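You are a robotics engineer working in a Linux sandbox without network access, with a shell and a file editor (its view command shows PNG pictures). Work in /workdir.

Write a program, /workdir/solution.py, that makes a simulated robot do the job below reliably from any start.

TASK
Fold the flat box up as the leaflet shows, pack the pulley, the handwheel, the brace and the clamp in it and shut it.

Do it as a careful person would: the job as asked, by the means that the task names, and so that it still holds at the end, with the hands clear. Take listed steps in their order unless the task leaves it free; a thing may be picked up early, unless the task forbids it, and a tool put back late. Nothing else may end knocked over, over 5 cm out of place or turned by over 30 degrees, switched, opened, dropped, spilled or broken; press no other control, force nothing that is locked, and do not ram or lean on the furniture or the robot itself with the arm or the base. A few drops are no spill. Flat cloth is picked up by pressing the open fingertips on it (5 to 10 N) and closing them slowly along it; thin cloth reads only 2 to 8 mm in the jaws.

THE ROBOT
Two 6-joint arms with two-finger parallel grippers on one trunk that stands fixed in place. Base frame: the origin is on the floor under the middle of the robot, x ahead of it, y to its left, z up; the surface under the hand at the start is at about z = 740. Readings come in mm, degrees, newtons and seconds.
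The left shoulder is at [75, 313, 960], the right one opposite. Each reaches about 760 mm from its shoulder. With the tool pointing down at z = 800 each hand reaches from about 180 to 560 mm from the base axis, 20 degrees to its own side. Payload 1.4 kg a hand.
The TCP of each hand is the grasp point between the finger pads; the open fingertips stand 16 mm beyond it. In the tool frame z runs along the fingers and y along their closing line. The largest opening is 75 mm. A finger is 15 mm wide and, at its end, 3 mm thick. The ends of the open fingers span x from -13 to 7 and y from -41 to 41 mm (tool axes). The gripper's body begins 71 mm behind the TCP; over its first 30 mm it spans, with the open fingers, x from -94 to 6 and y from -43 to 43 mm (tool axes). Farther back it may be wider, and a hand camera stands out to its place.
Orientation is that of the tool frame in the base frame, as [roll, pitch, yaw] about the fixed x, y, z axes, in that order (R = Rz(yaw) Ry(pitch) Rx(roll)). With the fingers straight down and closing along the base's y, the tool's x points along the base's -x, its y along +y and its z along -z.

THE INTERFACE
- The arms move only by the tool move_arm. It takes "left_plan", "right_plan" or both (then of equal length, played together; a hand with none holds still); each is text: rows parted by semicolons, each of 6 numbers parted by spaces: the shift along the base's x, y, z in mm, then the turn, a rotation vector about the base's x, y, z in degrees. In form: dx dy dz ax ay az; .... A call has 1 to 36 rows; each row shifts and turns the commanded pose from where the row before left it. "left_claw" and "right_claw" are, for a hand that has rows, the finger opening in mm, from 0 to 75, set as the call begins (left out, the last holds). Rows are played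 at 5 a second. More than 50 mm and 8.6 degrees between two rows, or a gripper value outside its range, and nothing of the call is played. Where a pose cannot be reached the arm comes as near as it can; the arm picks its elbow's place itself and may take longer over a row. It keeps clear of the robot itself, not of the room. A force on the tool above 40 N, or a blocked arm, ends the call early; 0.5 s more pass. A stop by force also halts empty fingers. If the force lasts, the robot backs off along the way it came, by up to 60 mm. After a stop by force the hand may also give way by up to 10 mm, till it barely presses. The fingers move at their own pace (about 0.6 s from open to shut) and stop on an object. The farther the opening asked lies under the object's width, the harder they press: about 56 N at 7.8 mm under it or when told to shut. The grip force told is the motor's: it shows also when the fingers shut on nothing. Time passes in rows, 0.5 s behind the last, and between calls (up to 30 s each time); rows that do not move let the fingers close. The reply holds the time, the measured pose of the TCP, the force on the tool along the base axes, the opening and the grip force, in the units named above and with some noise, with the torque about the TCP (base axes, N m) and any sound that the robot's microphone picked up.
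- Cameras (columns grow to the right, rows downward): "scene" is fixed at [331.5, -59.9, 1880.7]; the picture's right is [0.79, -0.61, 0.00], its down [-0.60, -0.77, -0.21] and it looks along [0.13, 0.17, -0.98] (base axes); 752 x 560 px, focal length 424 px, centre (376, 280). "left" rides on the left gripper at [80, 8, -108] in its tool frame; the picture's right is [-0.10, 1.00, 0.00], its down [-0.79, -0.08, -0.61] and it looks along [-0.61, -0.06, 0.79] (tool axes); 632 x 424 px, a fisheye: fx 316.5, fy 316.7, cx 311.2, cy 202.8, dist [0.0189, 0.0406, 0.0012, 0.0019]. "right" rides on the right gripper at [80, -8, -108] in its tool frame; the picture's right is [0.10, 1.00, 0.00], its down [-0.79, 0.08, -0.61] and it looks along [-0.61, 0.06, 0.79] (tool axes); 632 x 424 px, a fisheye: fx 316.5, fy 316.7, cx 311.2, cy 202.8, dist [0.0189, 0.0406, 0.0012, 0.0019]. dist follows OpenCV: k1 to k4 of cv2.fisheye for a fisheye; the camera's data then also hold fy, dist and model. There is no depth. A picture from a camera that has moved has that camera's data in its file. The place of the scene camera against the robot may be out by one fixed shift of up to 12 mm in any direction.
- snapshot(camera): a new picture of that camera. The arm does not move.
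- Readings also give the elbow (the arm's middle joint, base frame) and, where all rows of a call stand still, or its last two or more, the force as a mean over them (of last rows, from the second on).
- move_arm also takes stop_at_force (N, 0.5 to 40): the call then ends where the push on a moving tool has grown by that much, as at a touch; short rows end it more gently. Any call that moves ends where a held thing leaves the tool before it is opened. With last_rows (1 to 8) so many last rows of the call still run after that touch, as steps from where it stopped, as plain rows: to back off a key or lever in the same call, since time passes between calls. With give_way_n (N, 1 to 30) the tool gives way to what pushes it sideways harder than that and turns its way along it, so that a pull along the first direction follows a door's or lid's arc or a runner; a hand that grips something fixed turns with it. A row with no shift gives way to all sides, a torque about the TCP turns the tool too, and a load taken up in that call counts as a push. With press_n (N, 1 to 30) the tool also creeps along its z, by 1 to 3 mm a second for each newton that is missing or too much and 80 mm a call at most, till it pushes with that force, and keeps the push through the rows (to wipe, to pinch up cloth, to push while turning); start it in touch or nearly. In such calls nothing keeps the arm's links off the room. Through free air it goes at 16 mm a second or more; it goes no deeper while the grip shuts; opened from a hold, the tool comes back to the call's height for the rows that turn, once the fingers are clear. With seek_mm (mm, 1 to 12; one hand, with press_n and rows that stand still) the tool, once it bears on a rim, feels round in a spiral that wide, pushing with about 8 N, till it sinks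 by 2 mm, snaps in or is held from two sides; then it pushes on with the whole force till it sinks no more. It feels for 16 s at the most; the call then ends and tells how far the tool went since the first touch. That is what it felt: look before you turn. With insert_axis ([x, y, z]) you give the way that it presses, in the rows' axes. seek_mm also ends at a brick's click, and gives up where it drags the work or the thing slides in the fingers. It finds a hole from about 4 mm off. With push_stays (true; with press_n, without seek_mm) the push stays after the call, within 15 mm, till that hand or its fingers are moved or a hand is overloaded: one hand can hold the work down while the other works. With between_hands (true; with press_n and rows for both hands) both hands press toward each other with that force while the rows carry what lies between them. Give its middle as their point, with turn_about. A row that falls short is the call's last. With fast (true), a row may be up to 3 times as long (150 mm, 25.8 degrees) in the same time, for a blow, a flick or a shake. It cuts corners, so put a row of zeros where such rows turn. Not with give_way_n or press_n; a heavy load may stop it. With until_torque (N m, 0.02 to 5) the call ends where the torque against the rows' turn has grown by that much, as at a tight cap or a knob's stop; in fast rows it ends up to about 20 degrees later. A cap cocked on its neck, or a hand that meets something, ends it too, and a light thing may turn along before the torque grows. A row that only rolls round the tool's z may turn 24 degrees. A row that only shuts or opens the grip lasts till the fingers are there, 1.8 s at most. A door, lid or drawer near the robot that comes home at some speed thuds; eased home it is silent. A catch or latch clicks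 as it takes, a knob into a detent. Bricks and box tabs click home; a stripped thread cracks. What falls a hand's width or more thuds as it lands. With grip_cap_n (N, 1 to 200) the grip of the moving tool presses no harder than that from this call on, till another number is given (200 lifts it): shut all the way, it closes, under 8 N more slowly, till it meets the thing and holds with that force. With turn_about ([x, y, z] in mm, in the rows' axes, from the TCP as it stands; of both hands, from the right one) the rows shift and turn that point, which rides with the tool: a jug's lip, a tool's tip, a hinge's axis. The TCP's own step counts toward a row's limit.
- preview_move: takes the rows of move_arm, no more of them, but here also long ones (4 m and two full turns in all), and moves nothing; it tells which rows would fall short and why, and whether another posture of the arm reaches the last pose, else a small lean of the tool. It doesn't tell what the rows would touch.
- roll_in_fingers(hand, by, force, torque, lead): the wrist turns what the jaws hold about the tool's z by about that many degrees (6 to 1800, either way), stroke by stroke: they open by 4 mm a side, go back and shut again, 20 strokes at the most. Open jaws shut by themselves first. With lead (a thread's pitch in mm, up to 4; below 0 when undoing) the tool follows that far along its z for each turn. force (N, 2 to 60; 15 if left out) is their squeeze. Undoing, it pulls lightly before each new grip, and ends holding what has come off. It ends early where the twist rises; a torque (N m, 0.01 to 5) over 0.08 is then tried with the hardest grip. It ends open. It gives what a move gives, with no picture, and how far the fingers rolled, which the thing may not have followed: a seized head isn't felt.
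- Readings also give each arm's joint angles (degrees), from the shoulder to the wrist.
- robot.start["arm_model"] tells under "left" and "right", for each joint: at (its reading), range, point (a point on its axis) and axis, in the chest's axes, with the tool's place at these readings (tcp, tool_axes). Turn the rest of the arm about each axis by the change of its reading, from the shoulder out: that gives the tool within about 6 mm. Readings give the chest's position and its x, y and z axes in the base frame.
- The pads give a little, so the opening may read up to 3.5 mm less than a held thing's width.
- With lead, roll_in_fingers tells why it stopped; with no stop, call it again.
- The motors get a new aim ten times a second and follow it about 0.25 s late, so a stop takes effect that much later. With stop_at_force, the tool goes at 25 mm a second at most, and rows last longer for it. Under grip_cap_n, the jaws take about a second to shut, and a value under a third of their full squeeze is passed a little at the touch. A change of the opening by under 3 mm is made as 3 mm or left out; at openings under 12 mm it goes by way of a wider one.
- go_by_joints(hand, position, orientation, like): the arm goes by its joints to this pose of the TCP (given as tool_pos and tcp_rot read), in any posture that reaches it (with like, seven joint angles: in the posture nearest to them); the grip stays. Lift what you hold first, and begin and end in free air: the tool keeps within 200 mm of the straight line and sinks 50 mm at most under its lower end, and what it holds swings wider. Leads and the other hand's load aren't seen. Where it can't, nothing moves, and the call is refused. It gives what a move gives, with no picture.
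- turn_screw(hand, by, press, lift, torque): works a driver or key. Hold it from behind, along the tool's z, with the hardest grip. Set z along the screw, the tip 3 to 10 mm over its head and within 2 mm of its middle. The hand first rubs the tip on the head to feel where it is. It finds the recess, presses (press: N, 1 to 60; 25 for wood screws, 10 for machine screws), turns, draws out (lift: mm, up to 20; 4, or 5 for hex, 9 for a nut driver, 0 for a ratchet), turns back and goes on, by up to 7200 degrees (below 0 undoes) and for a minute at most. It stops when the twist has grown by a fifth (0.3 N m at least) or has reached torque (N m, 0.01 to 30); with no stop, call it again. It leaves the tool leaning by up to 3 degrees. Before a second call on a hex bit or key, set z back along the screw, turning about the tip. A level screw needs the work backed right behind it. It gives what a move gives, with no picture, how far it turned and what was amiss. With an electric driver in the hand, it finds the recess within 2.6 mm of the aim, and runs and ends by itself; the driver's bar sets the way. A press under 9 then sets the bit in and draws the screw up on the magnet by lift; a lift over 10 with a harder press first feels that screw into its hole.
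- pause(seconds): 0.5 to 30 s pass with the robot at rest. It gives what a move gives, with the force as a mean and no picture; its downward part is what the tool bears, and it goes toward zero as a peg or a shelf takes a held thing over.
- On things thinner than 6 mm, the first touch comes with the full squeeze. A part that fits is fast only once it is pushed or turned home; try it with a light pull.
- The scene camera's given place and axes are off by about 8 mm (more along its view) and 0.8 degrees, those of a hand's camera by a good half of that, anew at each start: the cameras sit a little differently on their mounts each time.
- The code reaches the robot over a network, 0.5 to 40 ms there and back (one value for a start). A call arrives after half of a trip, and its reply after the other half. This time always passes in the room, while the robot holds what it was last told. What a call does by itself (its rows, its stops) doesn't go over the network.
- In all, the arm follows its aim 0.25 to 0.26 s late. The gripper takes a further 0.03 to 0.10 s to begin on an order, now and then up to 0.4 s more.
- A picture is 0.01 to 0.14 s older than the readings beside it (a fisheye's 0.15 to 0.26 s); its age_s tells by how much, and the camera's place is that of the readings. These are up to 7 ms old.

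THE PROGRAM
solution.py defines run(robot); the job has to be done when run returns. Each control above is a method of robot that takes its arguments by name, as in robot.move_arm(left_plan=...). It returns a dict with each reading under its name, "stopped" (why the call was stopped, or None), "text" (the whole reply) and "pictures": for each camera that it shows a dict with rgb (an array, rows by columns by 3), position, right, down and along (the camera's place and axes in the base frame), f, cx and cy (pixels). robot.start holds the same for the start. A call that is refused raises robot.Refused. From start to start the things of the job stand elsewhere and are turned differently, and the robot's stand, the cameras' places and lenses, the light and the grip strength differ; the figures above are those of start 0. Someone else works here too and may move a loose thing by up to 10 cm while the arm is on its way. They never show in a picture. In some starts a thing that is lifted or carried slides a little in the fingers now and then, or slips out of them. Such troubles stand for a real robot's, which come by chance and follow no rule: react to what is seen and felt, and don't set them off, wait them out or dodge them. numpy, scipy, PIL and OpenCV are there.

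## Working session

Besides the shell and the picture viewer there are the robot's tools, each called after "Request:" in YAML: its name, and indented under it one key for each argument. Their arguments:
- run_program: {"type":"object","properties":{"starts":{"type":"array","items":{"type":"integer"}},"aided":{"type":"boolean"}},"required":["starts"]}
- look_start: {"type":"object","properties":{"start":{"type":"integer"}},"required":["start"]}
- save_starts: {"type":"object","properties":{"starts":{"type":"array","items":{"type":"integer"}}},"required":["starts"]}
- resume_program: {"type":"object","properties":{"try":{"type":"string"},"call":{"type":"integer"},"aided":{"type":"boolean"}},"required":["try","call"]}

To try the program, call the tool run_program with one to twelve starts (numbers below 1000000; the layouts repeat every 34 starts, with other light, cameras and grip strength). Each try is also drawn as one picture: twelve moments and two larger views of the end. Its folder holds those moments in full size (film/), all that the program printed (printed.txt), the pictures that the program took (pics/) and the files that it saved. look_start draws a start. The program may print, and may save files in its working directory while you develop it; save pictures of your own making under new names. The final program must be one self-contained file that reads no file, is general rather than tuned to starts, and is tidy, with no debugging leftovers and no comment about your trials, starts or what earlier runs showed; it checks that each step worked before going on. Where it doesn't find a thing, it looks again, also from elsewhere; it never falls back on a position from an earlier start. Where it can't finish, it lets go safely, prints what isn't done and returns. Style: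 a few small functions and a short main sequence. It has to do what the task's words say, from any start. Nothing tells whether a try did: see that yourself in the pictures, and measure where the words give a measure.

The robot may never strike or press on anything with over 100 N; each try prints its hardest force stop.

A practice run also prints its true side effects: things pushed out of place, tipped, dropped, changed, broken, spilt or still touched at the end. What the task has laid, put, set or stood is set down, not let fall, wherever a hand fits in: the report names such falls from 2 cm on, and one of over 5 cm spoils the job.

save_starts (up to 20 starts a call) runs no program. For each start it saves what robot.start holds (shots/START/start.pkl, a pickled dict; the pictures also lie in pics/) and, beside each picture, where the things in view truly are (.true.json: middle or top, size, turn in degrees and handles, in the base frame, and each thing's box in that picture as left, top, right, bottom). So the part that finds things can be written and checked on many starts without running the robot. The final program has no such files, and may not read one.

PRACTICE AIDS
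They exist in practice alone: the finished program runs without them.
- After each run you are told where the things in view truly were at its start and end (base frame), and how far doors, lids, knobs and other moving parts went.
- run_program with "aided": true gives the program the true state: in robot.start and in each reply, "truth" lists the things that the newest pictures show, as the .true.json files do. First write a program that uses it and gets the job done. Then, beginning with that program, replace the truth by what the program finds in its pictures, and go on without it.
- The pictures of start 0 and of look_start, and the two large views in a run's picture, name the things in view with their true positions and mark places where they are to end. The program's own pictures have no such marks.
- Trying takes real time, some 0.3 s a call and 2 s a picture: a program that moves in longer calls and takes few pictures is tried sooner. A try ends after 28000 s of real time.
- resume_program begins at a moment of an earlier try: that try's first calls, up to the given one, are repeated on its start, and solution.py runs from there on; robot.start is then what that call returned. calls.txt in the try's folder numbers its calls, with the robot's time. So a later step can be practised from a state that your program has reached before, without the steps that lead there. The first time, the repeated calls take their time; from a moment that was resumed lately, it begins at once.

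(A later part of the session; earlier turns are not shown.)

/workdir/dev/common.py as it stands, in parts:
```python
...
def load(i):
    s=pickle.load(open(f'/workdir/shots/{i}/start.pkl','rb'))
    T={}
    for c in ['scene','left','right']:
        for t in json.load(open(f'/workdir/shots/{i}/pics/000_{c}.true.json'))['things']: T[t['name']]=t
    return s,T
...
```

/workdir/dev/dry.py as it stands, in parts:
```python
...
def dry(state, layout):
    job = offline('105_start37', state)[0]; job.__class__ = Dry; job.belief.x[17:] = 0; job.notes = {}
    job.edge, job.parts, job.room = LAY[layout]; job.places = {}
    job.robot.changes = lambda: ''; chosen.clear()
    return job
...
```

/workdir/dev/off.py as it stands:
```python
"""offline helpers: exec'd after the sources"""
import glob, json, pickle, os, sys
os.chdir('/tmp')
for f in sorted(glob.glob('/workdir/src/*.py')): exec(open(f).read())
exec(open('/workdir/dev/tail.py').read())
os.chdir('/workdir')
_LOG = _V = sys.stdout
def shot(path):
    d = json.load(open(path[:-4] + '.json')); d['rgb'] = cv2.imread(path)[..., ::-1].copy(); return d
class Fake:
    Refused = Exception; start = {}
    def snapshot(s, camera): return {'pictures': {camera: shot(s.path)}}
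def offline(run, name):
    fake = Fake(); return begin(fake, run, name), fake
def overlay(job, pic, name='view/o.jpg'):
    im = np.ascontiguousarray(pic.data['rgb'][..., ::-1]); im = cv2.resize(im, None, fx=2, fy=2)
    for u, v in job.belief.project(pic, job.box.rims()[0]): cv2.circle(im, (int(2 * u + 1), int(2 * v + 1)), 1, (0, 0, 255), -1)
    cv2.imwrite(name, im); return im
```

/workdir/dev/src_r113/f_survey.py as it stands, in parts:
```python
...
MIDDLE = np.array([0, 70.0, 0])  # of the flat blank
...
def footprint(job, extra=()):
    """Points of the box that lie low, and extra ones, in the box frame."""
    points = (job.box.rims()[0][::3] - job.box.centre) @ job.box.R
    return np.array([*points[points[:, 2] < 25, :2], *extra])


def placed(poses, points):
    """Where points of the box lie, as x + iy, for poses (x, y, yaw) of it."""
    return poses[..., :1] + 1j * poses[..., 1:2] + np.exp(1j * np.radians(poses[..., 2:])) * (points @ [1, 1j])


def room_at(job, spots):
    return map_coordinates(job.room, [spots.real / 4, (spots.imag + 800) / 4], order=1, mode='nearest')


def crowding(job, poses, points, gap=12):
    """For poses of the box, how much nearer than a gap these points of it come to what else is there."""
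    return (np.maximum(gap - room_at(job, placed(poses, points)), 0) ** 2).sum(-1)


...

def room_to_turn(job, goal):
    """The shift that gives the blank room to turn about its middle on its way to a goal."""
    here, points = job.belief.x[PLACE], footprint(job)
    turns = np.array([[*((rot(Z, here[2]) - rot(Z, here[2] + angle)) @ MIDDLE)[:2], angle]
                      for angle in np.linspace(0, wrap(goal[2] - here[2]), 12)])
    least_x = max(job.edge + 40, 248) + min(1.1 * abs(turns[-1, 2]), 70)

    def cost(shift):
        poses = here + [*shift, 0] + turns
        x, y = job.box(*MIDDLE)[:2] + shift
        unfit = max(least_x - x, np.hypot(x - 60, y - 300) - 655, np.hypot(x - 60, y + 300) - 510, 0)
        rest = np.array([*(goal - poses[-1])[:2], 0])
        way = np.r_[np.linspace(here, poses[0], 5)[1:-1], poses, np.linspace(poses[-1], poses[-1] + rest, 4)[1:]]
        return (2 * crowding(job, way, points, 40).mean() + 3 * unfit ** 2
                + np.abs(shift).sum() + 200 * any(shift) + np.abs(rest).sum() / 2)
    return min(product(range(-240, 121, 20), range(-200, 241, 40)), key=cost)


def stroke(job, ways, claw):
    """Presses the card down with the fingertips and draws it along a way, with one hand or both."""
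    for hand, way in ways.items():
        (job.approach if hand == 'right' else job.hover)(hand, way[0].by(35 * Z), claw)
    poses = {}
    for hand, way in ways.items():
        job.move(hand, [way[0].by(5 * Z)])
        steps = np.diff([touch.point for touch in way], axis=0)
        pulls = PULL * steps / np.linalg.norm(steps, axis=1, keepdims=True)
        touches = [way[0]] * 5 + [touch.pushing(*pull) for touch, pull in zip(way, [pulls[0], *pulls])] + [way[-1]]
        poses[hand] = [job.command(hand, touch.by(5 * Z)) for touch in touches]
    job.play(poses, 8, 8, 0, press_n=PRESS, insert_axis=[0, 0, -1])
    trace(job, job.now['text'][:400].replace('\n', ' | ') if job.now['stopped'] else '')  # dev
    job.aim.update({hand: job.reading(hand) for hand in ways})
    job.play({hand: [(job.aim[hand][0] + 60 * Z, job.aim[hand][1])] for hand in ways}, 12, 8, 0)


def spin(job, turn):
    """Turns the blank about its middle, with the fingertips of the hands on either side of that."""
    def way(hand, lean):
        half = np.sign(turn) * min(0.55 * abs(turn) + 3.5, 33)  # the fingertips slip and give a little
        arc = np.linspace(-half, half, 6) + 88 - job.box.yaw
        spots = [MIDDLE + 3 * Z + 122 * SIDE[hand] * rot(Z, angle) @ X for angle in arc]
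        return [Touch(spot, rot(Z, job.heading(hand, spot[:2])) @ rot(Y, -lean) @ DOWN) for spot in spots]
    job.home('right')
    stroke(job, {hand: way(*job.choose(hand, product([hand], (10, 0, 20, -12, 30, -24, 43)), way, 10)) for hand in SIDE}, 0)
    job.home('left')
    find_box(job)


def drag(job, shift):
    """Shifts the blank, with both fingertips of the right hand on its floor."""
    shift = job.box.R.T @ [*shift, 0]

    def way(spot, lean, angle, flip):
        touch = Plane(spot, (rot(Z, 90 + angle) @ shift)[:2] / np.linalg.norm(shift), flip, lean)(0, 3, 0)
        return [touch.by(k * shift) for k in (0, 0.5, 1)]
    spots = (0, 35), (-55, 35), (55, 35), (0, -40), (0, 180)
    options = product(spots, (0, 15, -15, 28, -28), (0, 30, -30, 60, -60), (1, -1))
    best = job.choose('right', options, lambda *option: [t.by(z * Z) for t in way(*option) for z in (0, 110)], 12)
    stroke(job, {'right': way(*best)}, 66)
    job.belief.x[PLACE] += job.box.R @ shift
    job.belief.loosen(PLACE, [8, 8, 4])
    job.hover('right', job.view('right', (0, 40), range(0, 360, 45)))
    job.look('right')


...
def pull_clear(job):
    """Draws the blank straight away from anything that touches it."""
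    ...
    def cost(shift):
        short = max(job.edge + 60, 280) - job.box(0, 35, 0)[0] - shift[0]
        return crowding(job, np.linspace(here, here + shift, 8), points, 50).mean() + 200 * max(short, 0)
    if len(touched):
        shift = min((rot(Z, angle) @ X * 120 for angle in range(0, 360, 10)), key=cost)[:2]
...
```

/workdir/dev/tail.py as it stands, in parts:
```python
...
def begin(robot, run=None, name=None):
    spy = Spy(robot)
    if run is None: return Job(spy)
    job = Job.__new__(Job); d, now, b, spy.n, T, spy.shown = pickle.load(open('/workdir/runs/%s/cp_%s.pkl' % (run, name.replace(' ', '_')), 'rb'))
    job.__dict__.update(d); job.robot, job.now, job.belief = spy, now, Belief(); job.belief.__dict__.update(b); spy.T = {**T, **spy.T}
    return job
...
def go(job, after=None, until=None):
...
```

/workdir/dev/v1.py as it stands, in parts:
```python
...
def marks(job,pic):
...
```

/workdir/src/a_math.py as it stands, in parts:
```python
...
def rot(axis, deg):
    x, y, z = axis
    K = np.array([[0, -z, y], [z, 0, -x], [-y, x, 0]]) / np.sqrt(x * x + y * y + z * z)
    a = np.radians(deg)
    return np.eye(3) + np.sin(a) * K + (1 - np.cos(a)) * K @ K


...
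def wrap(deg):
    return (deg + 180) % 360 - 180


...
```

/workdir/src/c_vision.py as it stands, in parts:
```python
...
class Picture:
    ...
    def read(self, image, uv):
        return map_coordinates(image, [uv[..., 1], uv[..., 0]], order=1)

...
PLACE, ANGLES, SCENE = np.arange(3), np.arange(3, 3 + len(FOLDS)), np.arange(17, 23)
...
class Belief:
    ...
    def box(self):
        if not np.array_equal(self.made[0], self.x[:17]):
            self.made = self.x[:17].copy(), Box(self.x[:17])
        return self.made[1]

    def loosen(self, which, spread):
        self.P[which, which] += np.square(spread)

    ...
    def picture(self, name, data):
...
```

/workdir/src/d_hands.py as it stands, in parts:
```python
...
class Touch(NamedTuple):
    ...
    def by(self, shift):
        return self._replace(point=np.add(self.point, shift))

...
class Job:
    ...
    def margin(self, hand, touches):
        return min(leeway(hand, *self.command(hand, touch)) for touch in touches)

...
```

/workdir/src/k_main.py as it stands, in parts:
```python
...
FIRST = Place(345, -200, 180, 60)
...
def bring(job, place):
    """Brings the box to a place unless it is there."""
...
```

```bash
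cd /workdir && python3 - <<'E'
def sub(f,a,b):
    s=open(f).read(); assert s.count(a)==1,(f,a,s.count(a)); open(f,'w').write(s.replace(a,b))
s=open('src/f_survey.py').read()
a=s.index('def room_to_turn'); b=s.index('def stroke')
s=s[:a]+'''def pivot_for(turn):
    """The point to turn the blank about; for a small turn it is nearer to the left arm."""
    return MIDDLE if abs(turn) > 55 else -45 * Y


def overhang(job, poses):
    """How much the blank's middle, at these poses, is too near to the table's edge or the robot."""
    return max(max(job.edge + 50, 275) - placed(poses, MIDDLE[None, :2]).real.min(), 0)


def room_to_turn(job, goal):
    """The shift that gives the blank room to turn on its way to a goal."""
    here, points = job.belief.x[PLACE], footprint(job)
    turn = wrap(goal[2] - here[2])
    turns = np.array([[*((rot(Z, here[2]) - rot(Z, here[2] + angle)) @ pivot_for(turn))[:2], angle]
                      for angle in np.linspace(0, turn, 12)])
    least_x = max(job.edge + 40, 260) + min(1.1 * abs(turn), 58)

    def cost(shift):
        poses = here + [*shift, 0] + turns
        x, y = job.box(*pivot_for(turn))[:2] + shift
        unfit = max(np.hypot(x - 60, y - 300) - 665, np.hypot(x - 60, y + 300) - 510, 0)
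        rest = np.array([*(goal - poses[-1])[:2], 0])
        way = np.r_[np.linspace(here, poses[0], 5)[1:-1], poses, np.linspace(poses[-1], poses[-1] + rest, 4)[1:]]
        return (2 * crowding(job, way, points, 40).mean() + 2 * unfit ** 2 + 5 * max(least_x - x, 0) ** 2
                + 100 * overhang(job, poses) ** 2 + np.abs(shift).sum() + 200 * any(shift) + np.abs(rest).sum() / 2)
    return min(product(range(-240, 121, 20), range(-200, 241, 40)), key=cost)


'''+s[b:]
open('src/f_survey.py','w').write(s)
sub('src/f_survey.py','"""Turns the blank about its middle, with the fingertips of the hands on either side of that."""','"""Turns the blank, with the fingertips of the hands on either side of the point that it turns about."""')
sub('src/f_survey.py','spots = [MIDDLE + 3 * Z','spots = [pivot_for(turn) + 3 * Z')
sub('src/f_survey.py','''    shift = job.box.R.T @ [*shift, 0]
''','''    shift = np.array([*shift, 0.0])
    shift = job.box.R.T @ (shift + overhang(job, job.belief.x[PLACE] + shift) * X)
''')
sub('src/f_survey.py','''        short = max(job.edge + 60, 280) - job.box(0, 35, 0)[0] - shift[0]
        return crowding(job, np.linspace(here, here + shift, 8), points, 50).mean() + 200 * max(short, 0)
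''','''        return crowding(job, np.linspace(here, here + shift, 8), points, 50).mean() + 200 * overhang(job, here + shift - 15 * X)
''')
E
cat > dev/s1.py <<'E'
"""idealised sliding on all layouts"""
import sys; args=sys.argv[1:]; sys.argv=sys.argv[:1]
exec(open('/workdir/dev/dry.py').read())
rng=np.random.default_rng(int(args[0]) if args else 0)
def start_pose(s):
    t=[t for t in json.load(open(glob.glob('shots/%d/*scene*.true.json'%s)[0] if glob.glob('shots/%d/*scene*.true.json'%s) else glob.glob('shots/%d/pics/*scene*.true.json'%s)[0])) ] if 1 else 0
    return t
def pose_of(s):
    f=(glob.glob('shots/%d/**/*scene*.true.json'%s,recursive=True))[0]; T=json.load(open(f)); T=T if isinstance(T,list) else T['things']
    b=[t for t in T if t['name']=='flat box'][0]; return np.array([*b['centre'][:2],b['yaw']%360])
spin0,drag0=spin,drag
def least_room(job,a,b): return room_at(job,placed(np.linspace(a,b,8),footprint(job))).min()
def stroke(job,ways,claw): job.ways=ways; job.m=min(job.margin(h,[t.by(z*Z) for t in w for z in (0,60)]) for h,w in ways.items())
def find_box(job): pass
def brush_back(*a): pass
def spin(job,turn):
    spin0(job,turn); a=job.belief.x[PLACE].copy(); p=job.box(*pivot_for(turn)); d=np.clip(turn,-60,60)*rng.uniform(.85,1.1); r=99
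    for k in np.linspace(0,1,6):
        job.belief.x[PLACE]=[*(p-rot(Z,a[2]+k*d)@pivot_for(turn))[:2],a[2]+k*d]; r=min(r,least_room(job,job.belief.x[PLACE],job.belief.x[PLACE]))
    job.belief.x[:2]+=rng.normal(0,7,2)-[8,0]
    log.append('spin%d(m%d r%d)%s'%(turn,job.m,r,job.box(*MIDDLE)[:2].astype(int)))
def drag(job,shift):
    a=job.belief.x[PLACE].copy(); drag0(job,shift); job.belief.x[PLACE]+=rng.normal(0,[5,5,2.5])
    log.append('drag(m%d r%d)%s'%(job.m,least_room(job,a,job.belief.x[PLACE]),job.box(*MIDDLE)[:2].astype(int)))
for s in range(34):
    job=dry('survey',s); job.belief.x[PLACE]=pose_of(s); log=[]; x0=job.box(*MIDDLE)[:2].astype(int)
    pull_clear(job)
    try: bring(job,FIRST)
    except Failed as e: log.append(str(e))
    print(s,'e%d'%job.edge,x0,' '.join(log))
E
ls shots | head -50 | tr '\n' ' '; python3 dev/s1.py
```

```text
0 1 10 100 101 102 103 104 105 106 107 108 109 11 110 111 112 113 114 115 116 117 118 119 12 120 121 122 123 124 125 126 127 128 129 13 130 131 132 133 134 135 136 137 138 139 14 15 16 17 0 e268 [ 472 -218] drag(m24 r8)[ 334 -219] spin40(m7 r56)[ 385 -244] drag(m40 r69)[ 342 -264] spin7(m38 r94)[ 346 -265]
1 e248 [ 472 -315] drag(m33 r19)[ 397 -357] spin-27(m21 r75)[ 337 -373] drag(m37 r4)[ 350 -292]
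2 e208 [ 425 -309] drag(m40 r24)[ 393 -312] spin-40(m3 r46)[ 310 -345] drag(m40 r110)[ 340 -272]
3 e192 [ 279 -206] spin21(m27 r68)[ 312 -215] drag(m42 r17)[ 349 -268]
4 e204 [ 502 -237] drag(m25 r-6)[ 377 -237] drag(m44 r52)[ 340 -242] spin-166(m8 r40)[ 337 -240] spin-106(m11 r42)[ 339 -227] drag(m42 r14)[ 409 -219] drag(m42 r14)[ 385 -258] spin-45(m19 r50)[ 304 -289] drag(m45 r95)[ 350 -275]
5 e260 [475 -99] drag(m24 r28)[ 340 -275]
6 e308 [ 434 -268] spin18(m13 r49)[ 464 -276] drag(m30 r52)[ 377 -263]
7 e188 [ 349 -263] spin25(m15 r75)[ 384 -269] drag(m41 r94)[ 351 -273]
8 e200 [ 448 -366] drag(m37 r3)[ 331 -409] drag(m43 r52)[ 371 -358] spin-37(m19 r66)[ 287 -390] drag(m35 r11)[ 338 -290]
9 e236 [ 425 -330] drag(m34 r11)[ 436 -373] spin-14(m36 r51)[ 415 -380] drag(m39 r7)[ 347 -328]
10 e212 [ 339 -331] spin-13(m24 r80)[ 299 -343] drag(m38 r16)[ 339 -267]
11 e260 [ 477 -321] spin-54(m17 r29)[ 378 -362] drag(m14 r85)[ 345 -273] spin-6(m31 r99)[ 328 -277] drag(m46 r97)[ 346 -270]
12 e184 [ 467 -256] drag(m30 r-11)[ 357 -280] spin-11(m25 r65)[ 335 -274]
13 e236 [ 508 -199] drag(m25 r-3)[ 407 -255] drag(m42 r59)[ 362 -257] spin-142(m12 r51)[ 355 -255] spin-89(m24 r56)[ 340 -262] drag(m44 r73)[ 385 -258] spin-33(m29 r99)[ 320 -267] drag(m46 r92)[ 354 -281]
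14 e196 [ 408 -301] drag(m41 r-4)[ 333 -390] drag(m42 r30)[ 415 -350] spin-50(m24 r30)[ 312 -396] drag(m36 r40)[ 347 -271]
15 e196 [ 446 -219] drag(m29 r6)[ 321 -221] spin19(m40 r76)[ 356 -228] drag(m45 r78)[ 342 -281]
16 e192 [ 436 -183] drag(m28 r-7)[ 314 -186] spin26(m42 r70)[ 360 -197] drag(m43 r23)[ 342 -257]
17 e204 [ 328 -237] drag(m45 r22)[ 354 -269]
18 e252 [ 539 -420] drag(m13 r37)[ 361 -417] spin-18(m22 r60)[ 322 -436] drag(m31 r11)[ 339 -358]
19 e196 [ 421 -151] drag(m35 r5)[ 331 -230] drag(m43 r50)[ 397 -229] spin-47(m19 r52)[ 303 -280] drag(m41 r44)[ 339 -264]
20 e232 [ 498 -298] spin-22(m44 r39)[ 456 -316] drag(m33 r80)[ 342 -272]
21 e196 [ 390 -234] drag(m28 r-1)[ 402 -357] spin-16(m24 r65)[ 363 -365] drag(m18 r39)[ 342 -276]
22 e200 [ 308 -327] spin14(m25 r55)[ 325 -315] drag(m44 r5)[ 338 -271]
23 e220 [ 421 -168] spin-38(m24 r58)[ 336 -196] drag(m14 r26)[ 336 -238]
24 e296 [ 454 -234] spin20(m11 r66)[ 479 -236] drag(m25 r70)[ 355 -263]
25 e180 [ 396 -183] spin-37(m18 r62)[ 317 -214] drag(m44 r8)[ 346 -265]
26 e260 [ 551 -203] drag(m24 r-6)[ 464 -289] spin-41(m19 r37)[ 367 -338] drag(m13 r79)[ 333 -263]
27 e192 [ 347 -273] spin18(m29 r52)[ 374 -266] drag(m43 r37)[ 355 -271] spin-7(m36 r41)[ 322 -270] drag(m46 r41)[ 341 -264]
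28 e196 [ 320 -238] spin32(m30 r58)[ 382 -260] drag(m42 r63)[ 354 -273] spin-7(m36 r83)[ 329 -281] drag(m46 r79)[ 346 -269]
29 e200 [ 505 -300] drag(m22 r-8)[ 386 -301] drag(m42 r62)[ 319 -287] spin-174(m19 r55)[ 301 -294] drag(m19 r55)[ 322 -296] spin-114(m21 r49)[ 324 -293] spin-56(m22 r61)[ 314 -296] drag(m46 r36)[ 332 -269] drag(m46 r36)[ 344 -273]
30 e200 [ 489 -320] drag(m27 r14)[ 344 -276]
31 e200 [ 357 -166] spin18(m42 r40)[ 378 -168] drag(m39 r40)[ 340 -268]
32 e256 [495 -69] drag(m22 r7)[ 358 -221] spin-110(m12 r66)[ 324 -219] drag(m34 r40)[ 442 -221] spin-45(m17 r44)[ 366 -257] drag(m44 r69)[ 345 -263]
33 e196 [ 473 -347] drag(m30 r-17)[ 358 -367] drag(m26 r64)[ 351 -274] spin-6(m35 r59)[ 326 -282] drag(m46 r51)[ 346 -265]
```

```bash
cd /workdir && ls runs/115_start222/pics | head -30 | grep png | tr '\n' ' '; cat > dev/v3.py <<'E'
exec(open('/workdir/dev/v1.py').read().split("if __name__")[0])
job,fake=offline('115_start222','pull clear'); b=job.belief
fake.path=sorted(glob.glob('runs/115_start222/pics/*_right.png'))[5]; print(fake.path)
job.wait=lambda s:0
pic=job.picture('right'); out=[]
for x in ([283.8,-271.2,206.6],[304.7,-307.5,206.1]):
    b.x[:3]=x; out.append(marks(job,pic))
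cv2.imwrite('view/o.jpg',np.vstack(out))
E
python3 dev/v3.py
```

```text
000_left.png 000_right.png 000_scene.png 004_scene.png 007_right.png 011_right.png 015_right.png 017_scene.png 018_scene.png 021_right.png 031_right.png 035_right.png 039_scene.png 043_right.png 046_right.png runs/115_start222/pics/031_right.png
```

View /workdir/view/o.jpg

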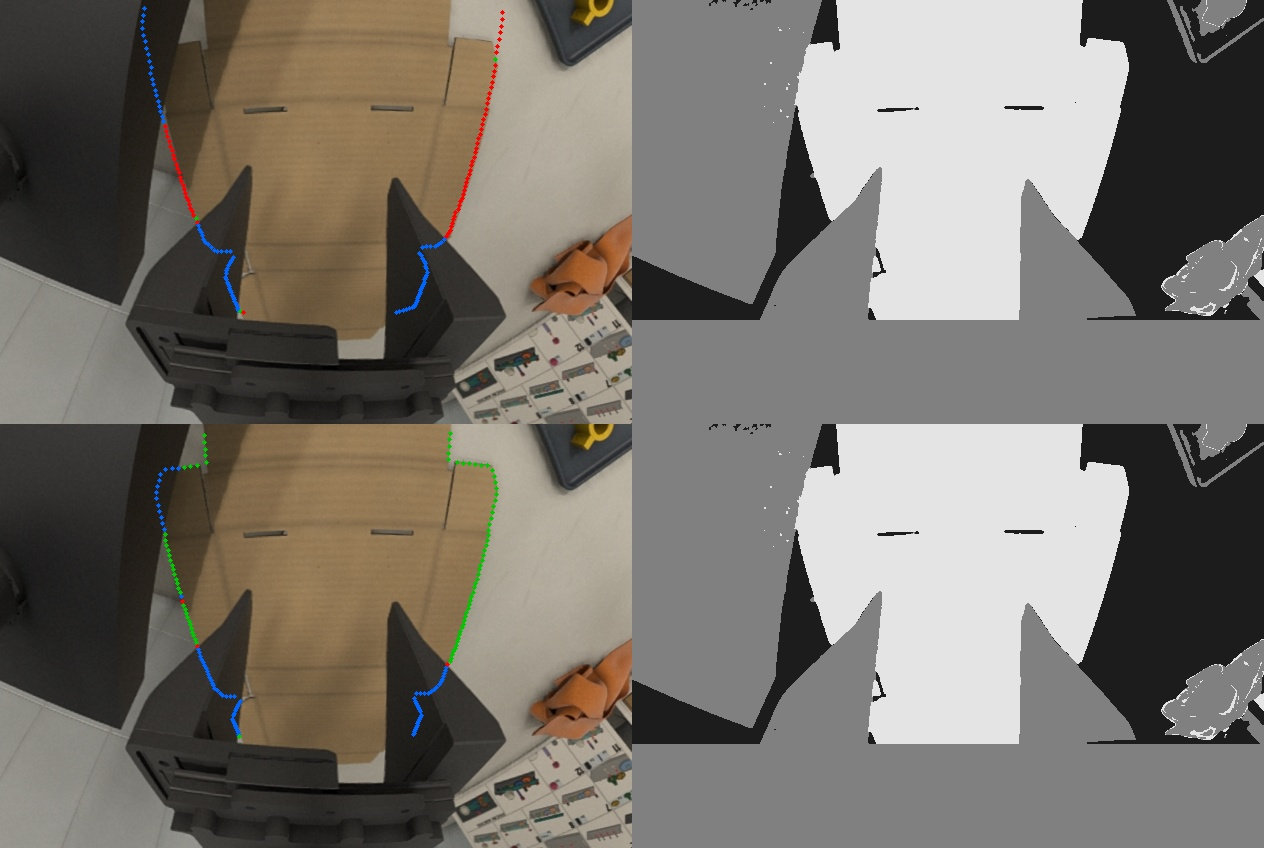

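```bash
cd /workdir && python3 - <<'E'
def sub(f,a,b):
    s=open(f).read(); assert s.count(a)==1,(f,a,s.count(a)); open(f,'w').write(s.replace(a,b))
sub('src/f_survey.py','    job.belief.loosen(PLACE, [8, 8, 4])\n','    job.belief.loosen(PLACE, np.array([8, 8, 4]) * (1 + np.linalg.norm(shift) / 150))\n')
E
cat > dev/x2.py <<'E'
def run(robot):
    go(begin(robot), until='calibrate left')
E
sh dev/mk.sh dev/x2.py; grep -n "" runs/115_start208/moves.txt | sed -n '/== calibrate left/,/== fold side far/p' | cut -c1-170 | head -130; for r in 211 247; do grep -E " push | level|side [0-9]+ truly" runs/115_start$r/moves.txt | cut -c1-150; done
```

```text
141:120 == calibrate left t=274 [ 330.4 -200.1 -179.6] {}
142:121 slide l [  80 -695  185] F [ 2  2 -1] w 74.8 g 0   
143:121 slide [ 328.9 -200.5  180.6] [ 329.7 -270.5] [ 345 -200  180] [ 330. -200. -179.]
144:122 stroke r [ 1 35 39] F [-2  1  0] w 66.0 g 0   
145:124 look right 1.00/0.5 [ 329.3 -200.4  180.5] err [-1.1 -0.4 -0. ] 
146:125 stroke r [ 1 35  8] F [ 0  0 -2] w 66.0 g 0   
147:126 stroke r [-17  35   5] F [  3   1 -13] w 66.0 g 0   
148:126 
149:127 stroke r [-13  36  60] F [ 0 -1  2] w 66.0 g 0   
150:128 drag r [ 66 -24 126] F [1 0 0] w 66.0 g 0   
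151:130 look right 0.91/0.5 [ 344.7 -199.9  180.8] err [-2.1 -0.3  0. ] 
152:130 slide [ 344.7 -199.9  180.8] [ 345.7 -269.9] [ 345 -200  180] [ 346.8 -199.6 -179.2]
153:130 choose fold_side r [12, 20, 18, 1] 17
154:131 fold_side r [103 304 185] F [-2  2  2] w 66.0 g 0   
155:131 choose pin l [0, 0] 65
156:132 pin l [ 39 -74  59] F [-1  0 -1] w 74.8 g 0   
157:134 look left 1.00/0.5 [ 344.3 -199.8  181.2] err [-2.5 -0.2  0.4] 
158:135 pin l [ 44 -67  -5] F [ -1   2 -27] w 74.8 g 0   
159:136 fold_side r [-116   46   28] F [0 1 0] w 74.8 g 0   
160:138 look right 1.00/0.5 [ 345.7 -200.5  181.3] err [-1.9  1.3  0.3] 
161:139 feel r [-117   49   10] F [ 3 -1 -3] w 74.8 g 0   
162:140 feel r [-116   47    9] F [ 2 -2 -6] w 74.8 g 0   
163:141 feel r [-115   46    8] F [-1  0 -8] w 74.8 g 0   
164:141 level 1.9
165:142 fold_side r [-117   45   24] F [-5  1 -2] w 74.8 g 0   
166:143 bite r [-110   48    3] F [ -4  -2 -18] w 74.4 g 0   
167:144 bite r [-113   47    2] F [  4  -2 -17] w 63.2 g 10   
168:145 bite r [-107   47    5] F [  8  -1 -17] w 62.4 g 11   {'far side': 9}
169:146 bite r [-102   47    6] F [  5  -2 -20] w 52.0 g 0   {'far side': 0}
170:147 bite r [-97  46   7] F [  4  -3 -22] w 44.2 g 0   
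171:148 bite r [-92  46   7] F [  3  -4 -24] w 36.4 g 0   
172:149 let_go r [-121   45   23] F [-5  2 -1] w 75.0 g 0   
173:150 unpin l [ 37 -84  83] F [ 0 -2  2] w 74.8 g 0   
174:151 unpin l [  87 -691  182] F [0 0 1] w 74.8 g 0   
175:152 measure_fold r [ 19 135 131] F [ 2  1 -1] w 0.0 g 39   
176:154 look right 1.00/0.5 [ 345.2 -206.1  181.2] err [-3.2 -2.3  0.3] 
177:155 measure_fold r [-87 135 131] F [-2  1  1] w 75.0 g 0   
178:157 look right 1.00/0.5 [ 346.2 -206.7  180.9] err [-2.2 -3.  -0. ] 
179:157 far side 0 truly 0.1
180:158 fold_side r [102 295 186] F [ 1 -1 -1] w 75.0 g 0   
181:158 choose pin l [0, 0] 65
182:159 pin l [ 37 -73  61] F [ 0 -1 -1] w 74.8 g 0   
183:161 look left 1.00/0.5 [ 346.1 -205.7  181.2] err [-2.3 -1.9  0.3] 
184:162 pin l [ 44 -68  -5] F [  2  -1 -26] w 74.8 g 0   
185:163 fold_side r [-117   46   33] F [ 0  0 -2] w 75.0 g 0   
186:165 look right 1.00/0.5 [ 346.9 -205.8  181.2] err [-2.5 -0.   0.2] 
187:166 feel r [-117   49   10] F [-1  1 -4] w 75.0 g 0   
188:167 feel r [-116   48    9] F [-2  0 -6] w 75.0 g 0   
189:168 feel r [-115   47    9] F [ -3  -1 -10] w 74.8 g 0   
190:168 level 2.5
191:169 fold_side r [-117   46   24] F [-4  1 -1] w 75.0 g 0   
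192:170 bite r [-111   48    3] F [ -5  -1 -19] w 74.4 g 0   
193:171 bite r [-114   47    3] F [  0  -2 -17] w 60.0 g 9   
194:172 bite r [-109   46    4] F [  7  -3 -19] w 59.2 g 11   {'far side': 8}
195:173 bite r [-108   46    7] F [  7  -2 -20] w 58.8 g 9   {'far side': 15}
196:174 bite r [-104   46    8] F [  5  -3 -23] w 52.2 g 0   {'far side': 0}
197:175 bite r [-100   46   10] F [  4  -4 -22] w 44.8 g 0   
198:176 let_go r [-124   45   22] F [-4  0 -1] w 74.8 g 0   
199:177 bite r [-110   47    3] F [ -6  -2 -20] w 74.0 g 0   
200:178 bite r [-114   46    3] F [  1  -2 -18] w 59.6 g 7   
201:179 bite r [-109   46    5] F [  8  -1 -20] w 58.8 g 10   {'far side': 8}
202:180 bite r [-108   45    7] F [  7  -1 -21] w 58.4 g 9   {'far side': 15}
203:181 bite r [-105   46    8] F [  6  -2 -21] w 52.0 g 0   {'far side': 0}
204:182 bite r [-100   45    9] F [  3  -4 -24] w 44.2 g 0   
205:183 let_go r [-126   44   21] F [-6  0 -1] w 75.0 g 0   
206:184 push_over r [-121   45   14] F [-4  1 -2] w 60.0 g 0   
207:185 push_over r [-112   45   10] F [ 5  1 -2] w 60.8 g 4   
208:186 push_over r [-71  44  33] F [3 0 1] w 60.0 g 0   
209:186 push 40 8 felt 88 g 0.1  [ 345.2 -207.8  179.2]
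210:187 push_over r [-100   45   91] F [ 0 -1  1] w 60.0 g 0   
211:188 unpin l [ 39 -87  83] F [-1 -1  2] w 74.8 g 0   
212:189 unpin l [  90 -698  185] F [-1 -1  1] w 74.8 g 0   
213:190 measure_fold r [ 19 135 129] F [2 0 0] w 0.0 g 39   
214:192 look right 1.00/0.5 [ 344.1 -210.1  179.4] err [-1.3 -2.1  0.2] 
215:193 measure_fold r [-87 135 129] F [-3  1  0] w 74.8 g 0   
216:195 look right 1.00/0.5 [ 343.8 -210.5  179.3] err [-1.5 -2.5 -0.1] 
217:195 far side -1 truly 0.0
218:196 fold_side r [ 89 295 183] F [ 2 -2  0] w 74.8 g 0   
219:196 choose pin l [0, 0] 64
220:197 pin l [ 39 -74  60] F [ 1 -3  0] w 74.8 g 0   
221:199 look left 1.00/0.5 [ 343.3 -210.3  179.4] err [-2.1 -2.3  0.2] 
222:200 pin l [ 45 -68  -6] F [ -1   1 -27] w 74.8 g 0   
223:201 fold_side r [-118   47   32] F [ 2  0 -1] w 74.8 g 0   
224:203 look right 1.00/0.5 [ 344.  -210.3  179.4] err [-2.6 -0.1  0.4] 
225:204 feel r [-116   50   10] F [ 2 -1 -3] w 74.8 g 0   
226:205 feel r [-115   47   10] F [-4  0 -8] w 74.8 g 0   
227:205 level 3.1
228:206 fold_side r [-117   45   24] F [-3  0 -1] w 74.8 g 0   
229:207 bite r [-110   48    3] F [ -5  -3 -18] w 74.2 g 0   
230:208 bite r [-114   47    3] F [  5  -2 -18] w 58.8 g 12   
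231:209 bite r [-109   47    5] F [  8  -1 -19] w 58.4 g 10   {'far side': 8}
232:210 bite r [-108   46    7] F [  7  -2 -22] w 57.6 g 13   {'far side': 15}
233:211 bite r [-107   46    9] F [  6  -3 -23] w 57.2 g 11   {'far side': 19}
234:212 bite r [-102   46   10] F [  3  -4 -21] w 46.2 g 0   {'far side': 4}
235:213 let_go r [-125   45   22] F [-3 -1  1] w 75.0 g 0   
236:214 bite r [-111   47    3] F [ -6  -1 -18] w 74.4 g 0   
237:215 bite r [-114   46    2] F [  4  -1 -18] w 59.6 g 8   
238:216 bite r [-109   46    5] F [  8  -1 -20] w 57.6 g 12   {'far side': 13}
239:217 bite r [-108   45    7] F [  7  -3 -22] w 57.2 g 9   {'far side': 20}
240:218 bite r [-108   45    9] F [  7  -2 -22] w 56.0 g 10   {'far side': 24}
241:219 bite r [-108   45   12] F [  6  -1 -22] w 53.2 g 9   {'far side': 31}
242:220 let_go r [-126   46   21] F [-6  1 -1] w 75.0 g 0   {'far side': 10}
243:221 push_over r [-121   45   15] F [-1 -1 -1] w 60.0 g 0   
244:222 push_over r [-111   44   11] F [ 9 -1 -1] w 60.6 g 3   
245:223 push_over r [-103   46   27] F [ 9 -1  3] w 60.8 g 3   {'far side': 29}
246:223 push 40 8 felt 43 g 3.3  [ 344.8 -211.2  178.6]
247:224 push_over r [-87  47  39] F [ 9 -2 -1] w 60.8 g 3   {'far side': 55}
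248:224 push 71 7.6 felt 66 g 3.2  [ 343.4 -212.   177.6]
249:225 push_over r [-56  45  38] F [ 7 -1  0] w 60.4 g 2   {'far side': 102}
250:225 push 94 8.2 felt 105 g 2.2  [ 343.4 -212.   177.6]
251:226 push_over r [-40  46  28] F [ 6  0 -3] w 60.4 g 2   {'far side': 134}
252:226 push 133 7.0 felt 135 g 1.9  [ 343.2 -212.   177.8]
253:228 push_over r [-85  46  97] F [ 3 -1  3] w 60.0 g 0   {'far side': 80}
254:229 unpin l [ 39 -88  82] F [ 2 -4  1] w 74.8 g 0   
255:230 unpin l [ 109 -699  185] F [0 0 0] w 74.8 g 0   
256:231 measure_fold r [ 18 135 129] F [1 0 0] w 0.0 g 40   
257:233 look right 1.00/0.5 [ 342.4 -214.1  178. ] err [-0.8 -1.9  0.1] 
258:233 far side 80 truly 79.7
259:233 == fold side far side t=539 [ 343.2 -212.2  177.9] {'far side': 80}
87 level 0.9
105 push 40 8 felt 42 g 4.0  [ 344.8 -204.   176.5]
106 push 70 7.8 felt 66 g 4.1  [ 344.2 -204.2  176.2]
107 push 94 8.2 felt 101 g 2.5  [ 344.2 -204.2  176.2]
108 push 129 7.4 felt 134 g 2.5  [ 344.  -204.4  176.3]
109 push 138 6.9 felt 135 g 2.0  [ 344.  -204.4  176.3]
116 far side 81 truly 80.6
145 level 1.5
163 push 40 8 felt 46 g 3.1  [ 410.6 -199.4  176.8]
164 push 74 7.3 felt 62 g 3.6  [ 412.6 -200.   177.6]
165 push 90 8.7 felt 75 g 5.3  [ 413.4 -200.   177.6]
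166 push 103 10.3 felt 132 g 1.7  [ 413.4 -200.   177.6]
167 push 138 7.1 felt 145 g 0.5  [ 413.4 -200.   177.6]
173 near side 78 truly 77.0
95 level 0.1
113 push 40 8 felt 43 g 3.3  [ 335.4 -272.8  176.8]
114 push 71 7.6 felt 68 g 3.4  [ 335.  -273.   176.5]
115 push 96 7.9 felt 103 g 1.9  [ 334.8 -273.   176.5]
116 push 131 7.2 felt 132 g 2.1  [ 334.8 -273.   176.5]
117 push 138 7.2 felt 134 g 1.4  [ 334.8 -273.   176.5]
124 far side 81 truly 81.1
143 level 2.1
161 push 40 8 felt 50 g 3.4  [ 408.2 -265.6  174.9]
162 push 78 6.9 felt 69 g 3.8  [ 408.6 -265.6  174.9]
163 push 97 7.8 felt 77 g 4.3  [ 409.  -265.6  175.1]
164 push 105 9.8 felt 132 g 1.4  [ 409.  -266.   175.2]
165 push 138 6.9 felt 144 g 0.3  [ 409.  -266.   175.2]
171 near side 78 truly 77.9
```

Request:
run_program:
  starts: [222,247,205,212,208,217,233,236,215,218,206,230]
  aided: true

```text
start 222: the program ran to its end; ended at 135 s after 60 calls; force stops 0; side effects: none; picture: runs/116_start222/film.png
truly, at the start (base frame, mm): flat box middle [517.0, -354.0, 741.0], turned -161.0 degrees; pulley middle [380.0, 63.0, 753.0], turned -113.0 degrees; flat box inside top [517.0, -355.0, 743.0], turned -161.0 degrees; handwheel middle [350.0, -8.0, 753.0], turned -103.0 degrees; brace middle [452.0, 33.0, 753.0], turned -121.0 degrees; clamp middle [422.0, -39.0, 753.0], turned -88.0 degrees; flat box right front ear middle [366.0, -290.0, 741.0], turned to -0.0 degrees (shut 90.0, open 0.0); order tray middle [401.0, 12.0, 745.0], turned -113.0 degrees; flat box inner wall middle [462.0, -201.0, 741.0], turned to -0.0 degrees (shut 90.0, open 0.0); flat box wall top middle [471.0, -226.0, 741.0], turned to -0.0 degrees (shut 90.0, open 0.0); flat box front wall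 middle [480.0, -252.0, 741.0], turned to -0.0 degrees (shut 90.0, open 0.0); flat box right side middle [403.0, -394.0, 741.0], turned to 0.0 degrees (shut 90.0, open 0.0); flat box left front ear middle [594.0, -210.0, 741.0], turned to -0.0 degrees (shut 90.0, open 0.0); flat box right back ear middle [439.0, -495.0, 741.0], turned to 0.0 degrees (shut 90.0, open 0.0)
truly, at the end (base frame, mm): flat box middle [354.0, -307.0, 741.0], turned -178.0 degrees; pulley middle [380.0, 63.0, 753.0], turned -113.0 degrees; flat box inside top [354.0, -309.0, 743.0], turned -178.0 degrees; handwheel middle [350.0, -8.0, 753.0], turned -103.0 degrees; brace middle [452.0, 33.0, 753.0], turned -121.0 degrees; clamp middle [422.0, -39.0, 753.0], turned -88.0 degrees; flat box right lid wing middle [252.0, -525.0, 742.0], turned to 0.1 degrees (shut 90.0, open 0.0); flat box right back ear middle [238.0, -419.0, 742.0], turned to 0.2 degrees (shut 90.0, open 0.0); flat box lid middle [362.0, -518.0, 742.0], turned to -0.0 degrees (shut 90.0, open 0.0); flat box back wall middle [358.0, -415.0, 742.0], turned to 0.0 degrees (shut 90.0, open 0.0); flat box lid flap middle [366.0, -616.0, 741.0], turned to 0.0 degrees (shut 90.0, open 0.0); flat box right side middle [233.0, -312.0, 742.0], turned to 0.2 degrees (shut 90.0, open 0.0); flat box left lid wing middle [473.0, -517.0, 742.0], turned to 0.0 degrees (shut 90.0, open 0.0); flat box left back ear middle [478.0, -410.0, 742.0], turned to 0.3 degrees (shut 90.0, open 0.0); flat box right front ear middle [229.0, -202.0, 742.0], turned to 0.0 degrees (shut 90.0, open 0.0); flat box left side middle [474.0, -302.0, 742.0], turned to 0.2 degrees (shut 90.0, open 0.0)
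truly, parts that move: flat box right front ear turns from 90 (shut) to 0 (open) degrees: -0 at the start, -0 to -0 on the way, 0 at the end; flat box inner wall turns from 90 (shut) to 0 (open) degrees: -0 at the start, -0 to 0.1 on the way, 0.1 at the end; flat box wall top turns from 90 (shut) to 0 (open) degrees: -0 at the start, -0.1 to -0 on the way, -0.1 at the end; flat box front wall turns from 90 (shut) to 0 (open) degrees: -0 at the start, -0 to 0.1 on the way, 0.1 at the end; flat box right side turns from 90 (shut) to 0 (open) degrees: 0 at the start, 0 to 0.2 on the way, 0.2 at the end; flat box left front ear turns from 90 (shut) to 0 (open) degrees: -0 at the start, -0 to -0 on the way, 0 at the end; flat box right back ear turns from 90 (shut) to 0 (open) degrees: 0 at the start, 0 to 0.3 on the way, 0.2 at the end; flat box right lid wing turns from 90 (shut) to 0 (open) degrees: 0 at the start, 0 to 0.1 on the way, 0.1 at the end

start 247: the program ran to its end; ended at 135 s after 56 calls; force stops 0; side effects: none; picture: runs/116_start247/film.png
truly, at the start (base frame, mm): flat box middle [413.0, -262.0, 741.0], turned -170.0 degrees; pulley middle [440.0, -6.0, 753.0], turned 12.0 degrees; flat box inside top [413.0, -264.0, 743.0], turned -170.0 degrees; handwheel middle [517.0, 11.0, 753.0], turned 22.0 degrees; brace middle [424.0, 70.0, 753.0], turned 4.0 degrees; clamp middle [500.0, 87.0, 753.0], turned 37.0 degrees; flat box front wall middle [395.0, -156.0, 741.0], turned to -0.0 degrees (shut 90.0, open 0.0); flat box wall top middle [390.0, -129.0, 741.0], turned to -0.0 degrees (shut 90.0, open 0.0); flat box right front ear middle [276.0, -174.0, 741.0], turned to -0.0 degrees (shut 90.0, open 0.0); flat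 box inner wall middle [386.0, -102.0, 741.0], turned to 0.0 degrees (shut 90.0, open 0.0); flat box right side middle [294.0, -283.0, 741.0], turned to 0.0 degrees (shut 90.0, open 0.0); fan carrier middle [536.0, 439.0, 764.0], turned 0.0 degrees; flat box left front ear middle [513.0, -134.0, 741.0], turned to -0.0 degrees (shut 90.0, open 0.0); flat box left side middle [532.0, -242.0, 741.0], turned to 0.0 degrees (shut 90.0, open 0.0); flat box back wall middle [431.0, -369.0, 741.0], turned to -0.0 degrees (shut 90.0, open 0.0); flat box right back ear middle [312.0, -389.0, 741.0], turned to 0.0 degrees (shut 90.0, open 0.0)
truly, at the end (base frame, mm): flat box middle [344.0, -288.0, 742.0], turned 179.0 degrees; pulley middle [440.0, -6.0, 753.0], turned 12.0 degrees; flat box inside top [344.0, -289.0, 743.0], turned 179.0 degrees; handwheel middle [517.0, 11.0, 753.0], turned 22.0 degrees; brace middle [424.0, 70.0, 753.0], turned 4.0 degrees; clamp middle [500.0, 87.0, 753.0], turned 37.0 degrees; flat box right lid wing middle [229.0, -499.0, 742.0], turned to 0.1 degrees (shut 90.0, open 0.0); flat box lid middle [339.0, -499.0, 741.0], turned to 0.0 degrees (shut 90.0, open 0.0); flat box right back ear middle [221.0, -392.0, 742.0], turned to 0.4 degrees (shut 90.0, open 0.0); flat box lid flap middle [337.0, -597.0, 741.0], turned to 0.0 degrees (shut 90.0, open 0.0); flat box back wall middle [342.0, -396.0, 742.0], turned to -0.0 degrees (shut 90.0, open 0.0); flat box left lid wing middle [450.0, -505.0, 742.0], turned to 0.0 degrees (shut 90.0, open 0.0); flat box right side middle [224.0, -285.0, 742.0], turned to 0.2 degrees (shut 90.0, open 0.0); flat box left back ear middle [462.0, -398.0, 742.0], turned to 0.2 degrees (shut 90.0, open 0.0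); fan carrier middle [536.0, 439.0, 764.0], turned 0.0 degrees; flat box left side middle [465.0, -291.0, 742.0], turned to 0.2 degrees (shut 90.0, open 0.0)
truly, parts that move: flat box front wall turns from 90 (shut) to 0 (open) degrees: -0 at the start, -0 to 0.1 on the way, 0.1 at the end; flat box wall top turns from 90 (shut) to 0 (open) degrees: -0 at the start, -0.1 to -0 on the way, -0.1 at the end; flat box right front ear turns from 90 (shut) to 0 (open) degrees: -0 at the start, -0 to -0 on the way, 0 at the end; flat box inner wall turns from 90 (shut) to 0 (open) degrees: 0 at the start, 0 to 0.1 on the way, 0.1 at the end; flat box right side turns from 90 (shut) to 0 (open) degrees: 0 at the start, 0 to 0.2 on the way, 0.2 at the end; flat box left front ear turns from 90 (shut) to 0 (open) degrees: -0 at the start, -0 to -0 on the way, 0 at the end; flat box left side turns from 90 (shut) to 0 (open) degrees: 0 at the start, 0 to 0.2 on the way, 0.2 at the end; flat box back wall turns from 90 (shut) to 0 (open) degrees: -0 at the start, -0 to -0 on the way, -0 at the end

start 205: the program ran to its end; ended at 161 s after 67 calls; force stops 0; side effects: none; picture: runs/116_start205/film.png
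truly, at the start (base frame, mm): flat box middle [436.0, -255.0, 741.0], turned -149.0 degrees; pulley middle [416.0, 106.0, 753.0], turned -110.0 degrees; flat box inside top [437.0, -256.0, 743.0], turned -149.0 degrees; handwheel middle [389.0, 33.0, 753.0], turned -100.0 degrees; brace middle [489.0, 79.0, 753.0], turned -118.0 degrees; clamp middle [462.0, 6.0, 753.0], turned -85.0 degrees; flat box right front ear middle [276.0, -222.0, 741.0], turned to -0.0 degrees (shut 90.0, open 0.0); flat box wall top middle [367.0, -138.0, 741.0], turned to -0.0 degrees (shut 90.0, open 0.0); flat box inner wall middle [353.0, -115.0, 741.0], turned to 0.0 degrees (shut 90.0, open 0.0); flat box front wall middle [381.0, -162.0, 741.0], turned to -0.0 degrees (shut 90.0, open 0.0); flat box right side middle [333.0, -317.0, 741.0], turned to 0.0 degrees (shut 90.0, open 0.0); flat box left front ear middle [483.0, -99.0, 741.0], turned to -0.0 degrees (shut 90.0, open 0.0); flat box right back ear middle [388.0, -409.0, 741.0], turned to 0.0 degrees (shut 90.0, open 0.0); flat box left side middle [540.0, -193.0, 741.0], turned to 0.0 degrees (shut 90.0, open 0.0); flat box back wall middle [492.0, -348.0, 741.0], turned to -0.0 degrees (shut 90.0, open 0.0); order tray middle [439.0, 56.0, 745.0], turned -110.0 degrees
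truly, at the end (base frame, mm): flat box middle [348.0, -243.0, 741.0], turned 177.0 degrees; pulley middle [416.0, 106.0, 753.0], turned -110.0 degrees; flat box inside top [348.0, -245.0, 743.0], turned 177.0 degrees; handwheel middle [389.0, 33.0, 753.0], turned -100.0 degrees; brace middle [489.0, 79.0, 753.0], turned -118.0 degrees; clamp middle [462.0, 6.0, 753.0], turned -85.0 degrees; flat box right lid wing middle [225.0, -451.0, 742.0], turned to 0.0 degrees (shut 90.0, open 0.0); flat box lid middle [335.0, -454.0, 742.0], turned to -0.0 degrees (shut 90.0, open 0.0); flat box lid flap middle [330.0, -552.0, 741.0], turned to 0.0 degrees (shut 90.0, open 0.0); flat box right back ear middle [221.0, -343.0, 742.0], turned to 0.2 degrees (shut 90.0, open 0.0); flat box back wall middle [341.0, -351.0, 742.0], turned to 0.0 degrees (shut 90.0, open 0.0); flat box left lid wing middle [446.0, -463.0, 742.0], turned to 0.0 degrees (shut 90.0, open 0.0); flat box left back ear middle [462.0, -358.0, 742.0], turned to 0.3 degrees (shut 90.0, open 0.0); flat box right side middle [227.0, -236.0, 742.0], turned to 0.2 degrees (shut 90.0, open 0.0); flat box left side middle [468.0, -250.0, 742.0], turned to 0.3 degrees (shut 90.0, open 0.0); flat box right front ear middle [234.0, -126.0, 742.0], turned to -0.0 degrees (shut 90.0, open 0.0)
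truly, parts that move: flat box right front ear turns from 90 (shut) to 0 (open) degrees: -0 at the start, -0 to -0 on the way, -0 at the end; flat box wall top turns from 90 (shut) to 0 (open) degrees: -0 at the start, -0.2 to -0 on the way, -0.1 at the end; flat box inner wall turns from 90 (shut) to 0 (open) degrees: 0 at the start, 0 to 0.2 on the way, 0.1 at the end; flat box front wall turns from 90 (shut) to 0 (open) degrees: -0 at the start, -0 to 0.1 on the way, 0.1 at the end; flat box right side turns from 90 (shut) to 0 (open) degrees: 0 at the start, 0 to 0.2 on the way, 0.2 at the end; flat box left front ear turns from 90 (shut) to 0 (open) degrees: -0 at the start, -0 to -0 on the way, 0 at the end; flat box right back ear turns from 90 (shut) to 0 (open) degrees: 0 at the start, 0 to 0.2 on the way, 0.2 at the end; flat box left side turns from 90 (shut) to 0 (open) degrees: 0 at the start, 0 to 0.3 on the way, 0.3 at the end

start 212: the program ran to its end; ended at 179 s after 77 calls; force stops 0; side effects: none; picture: runs/116_start212/film.png
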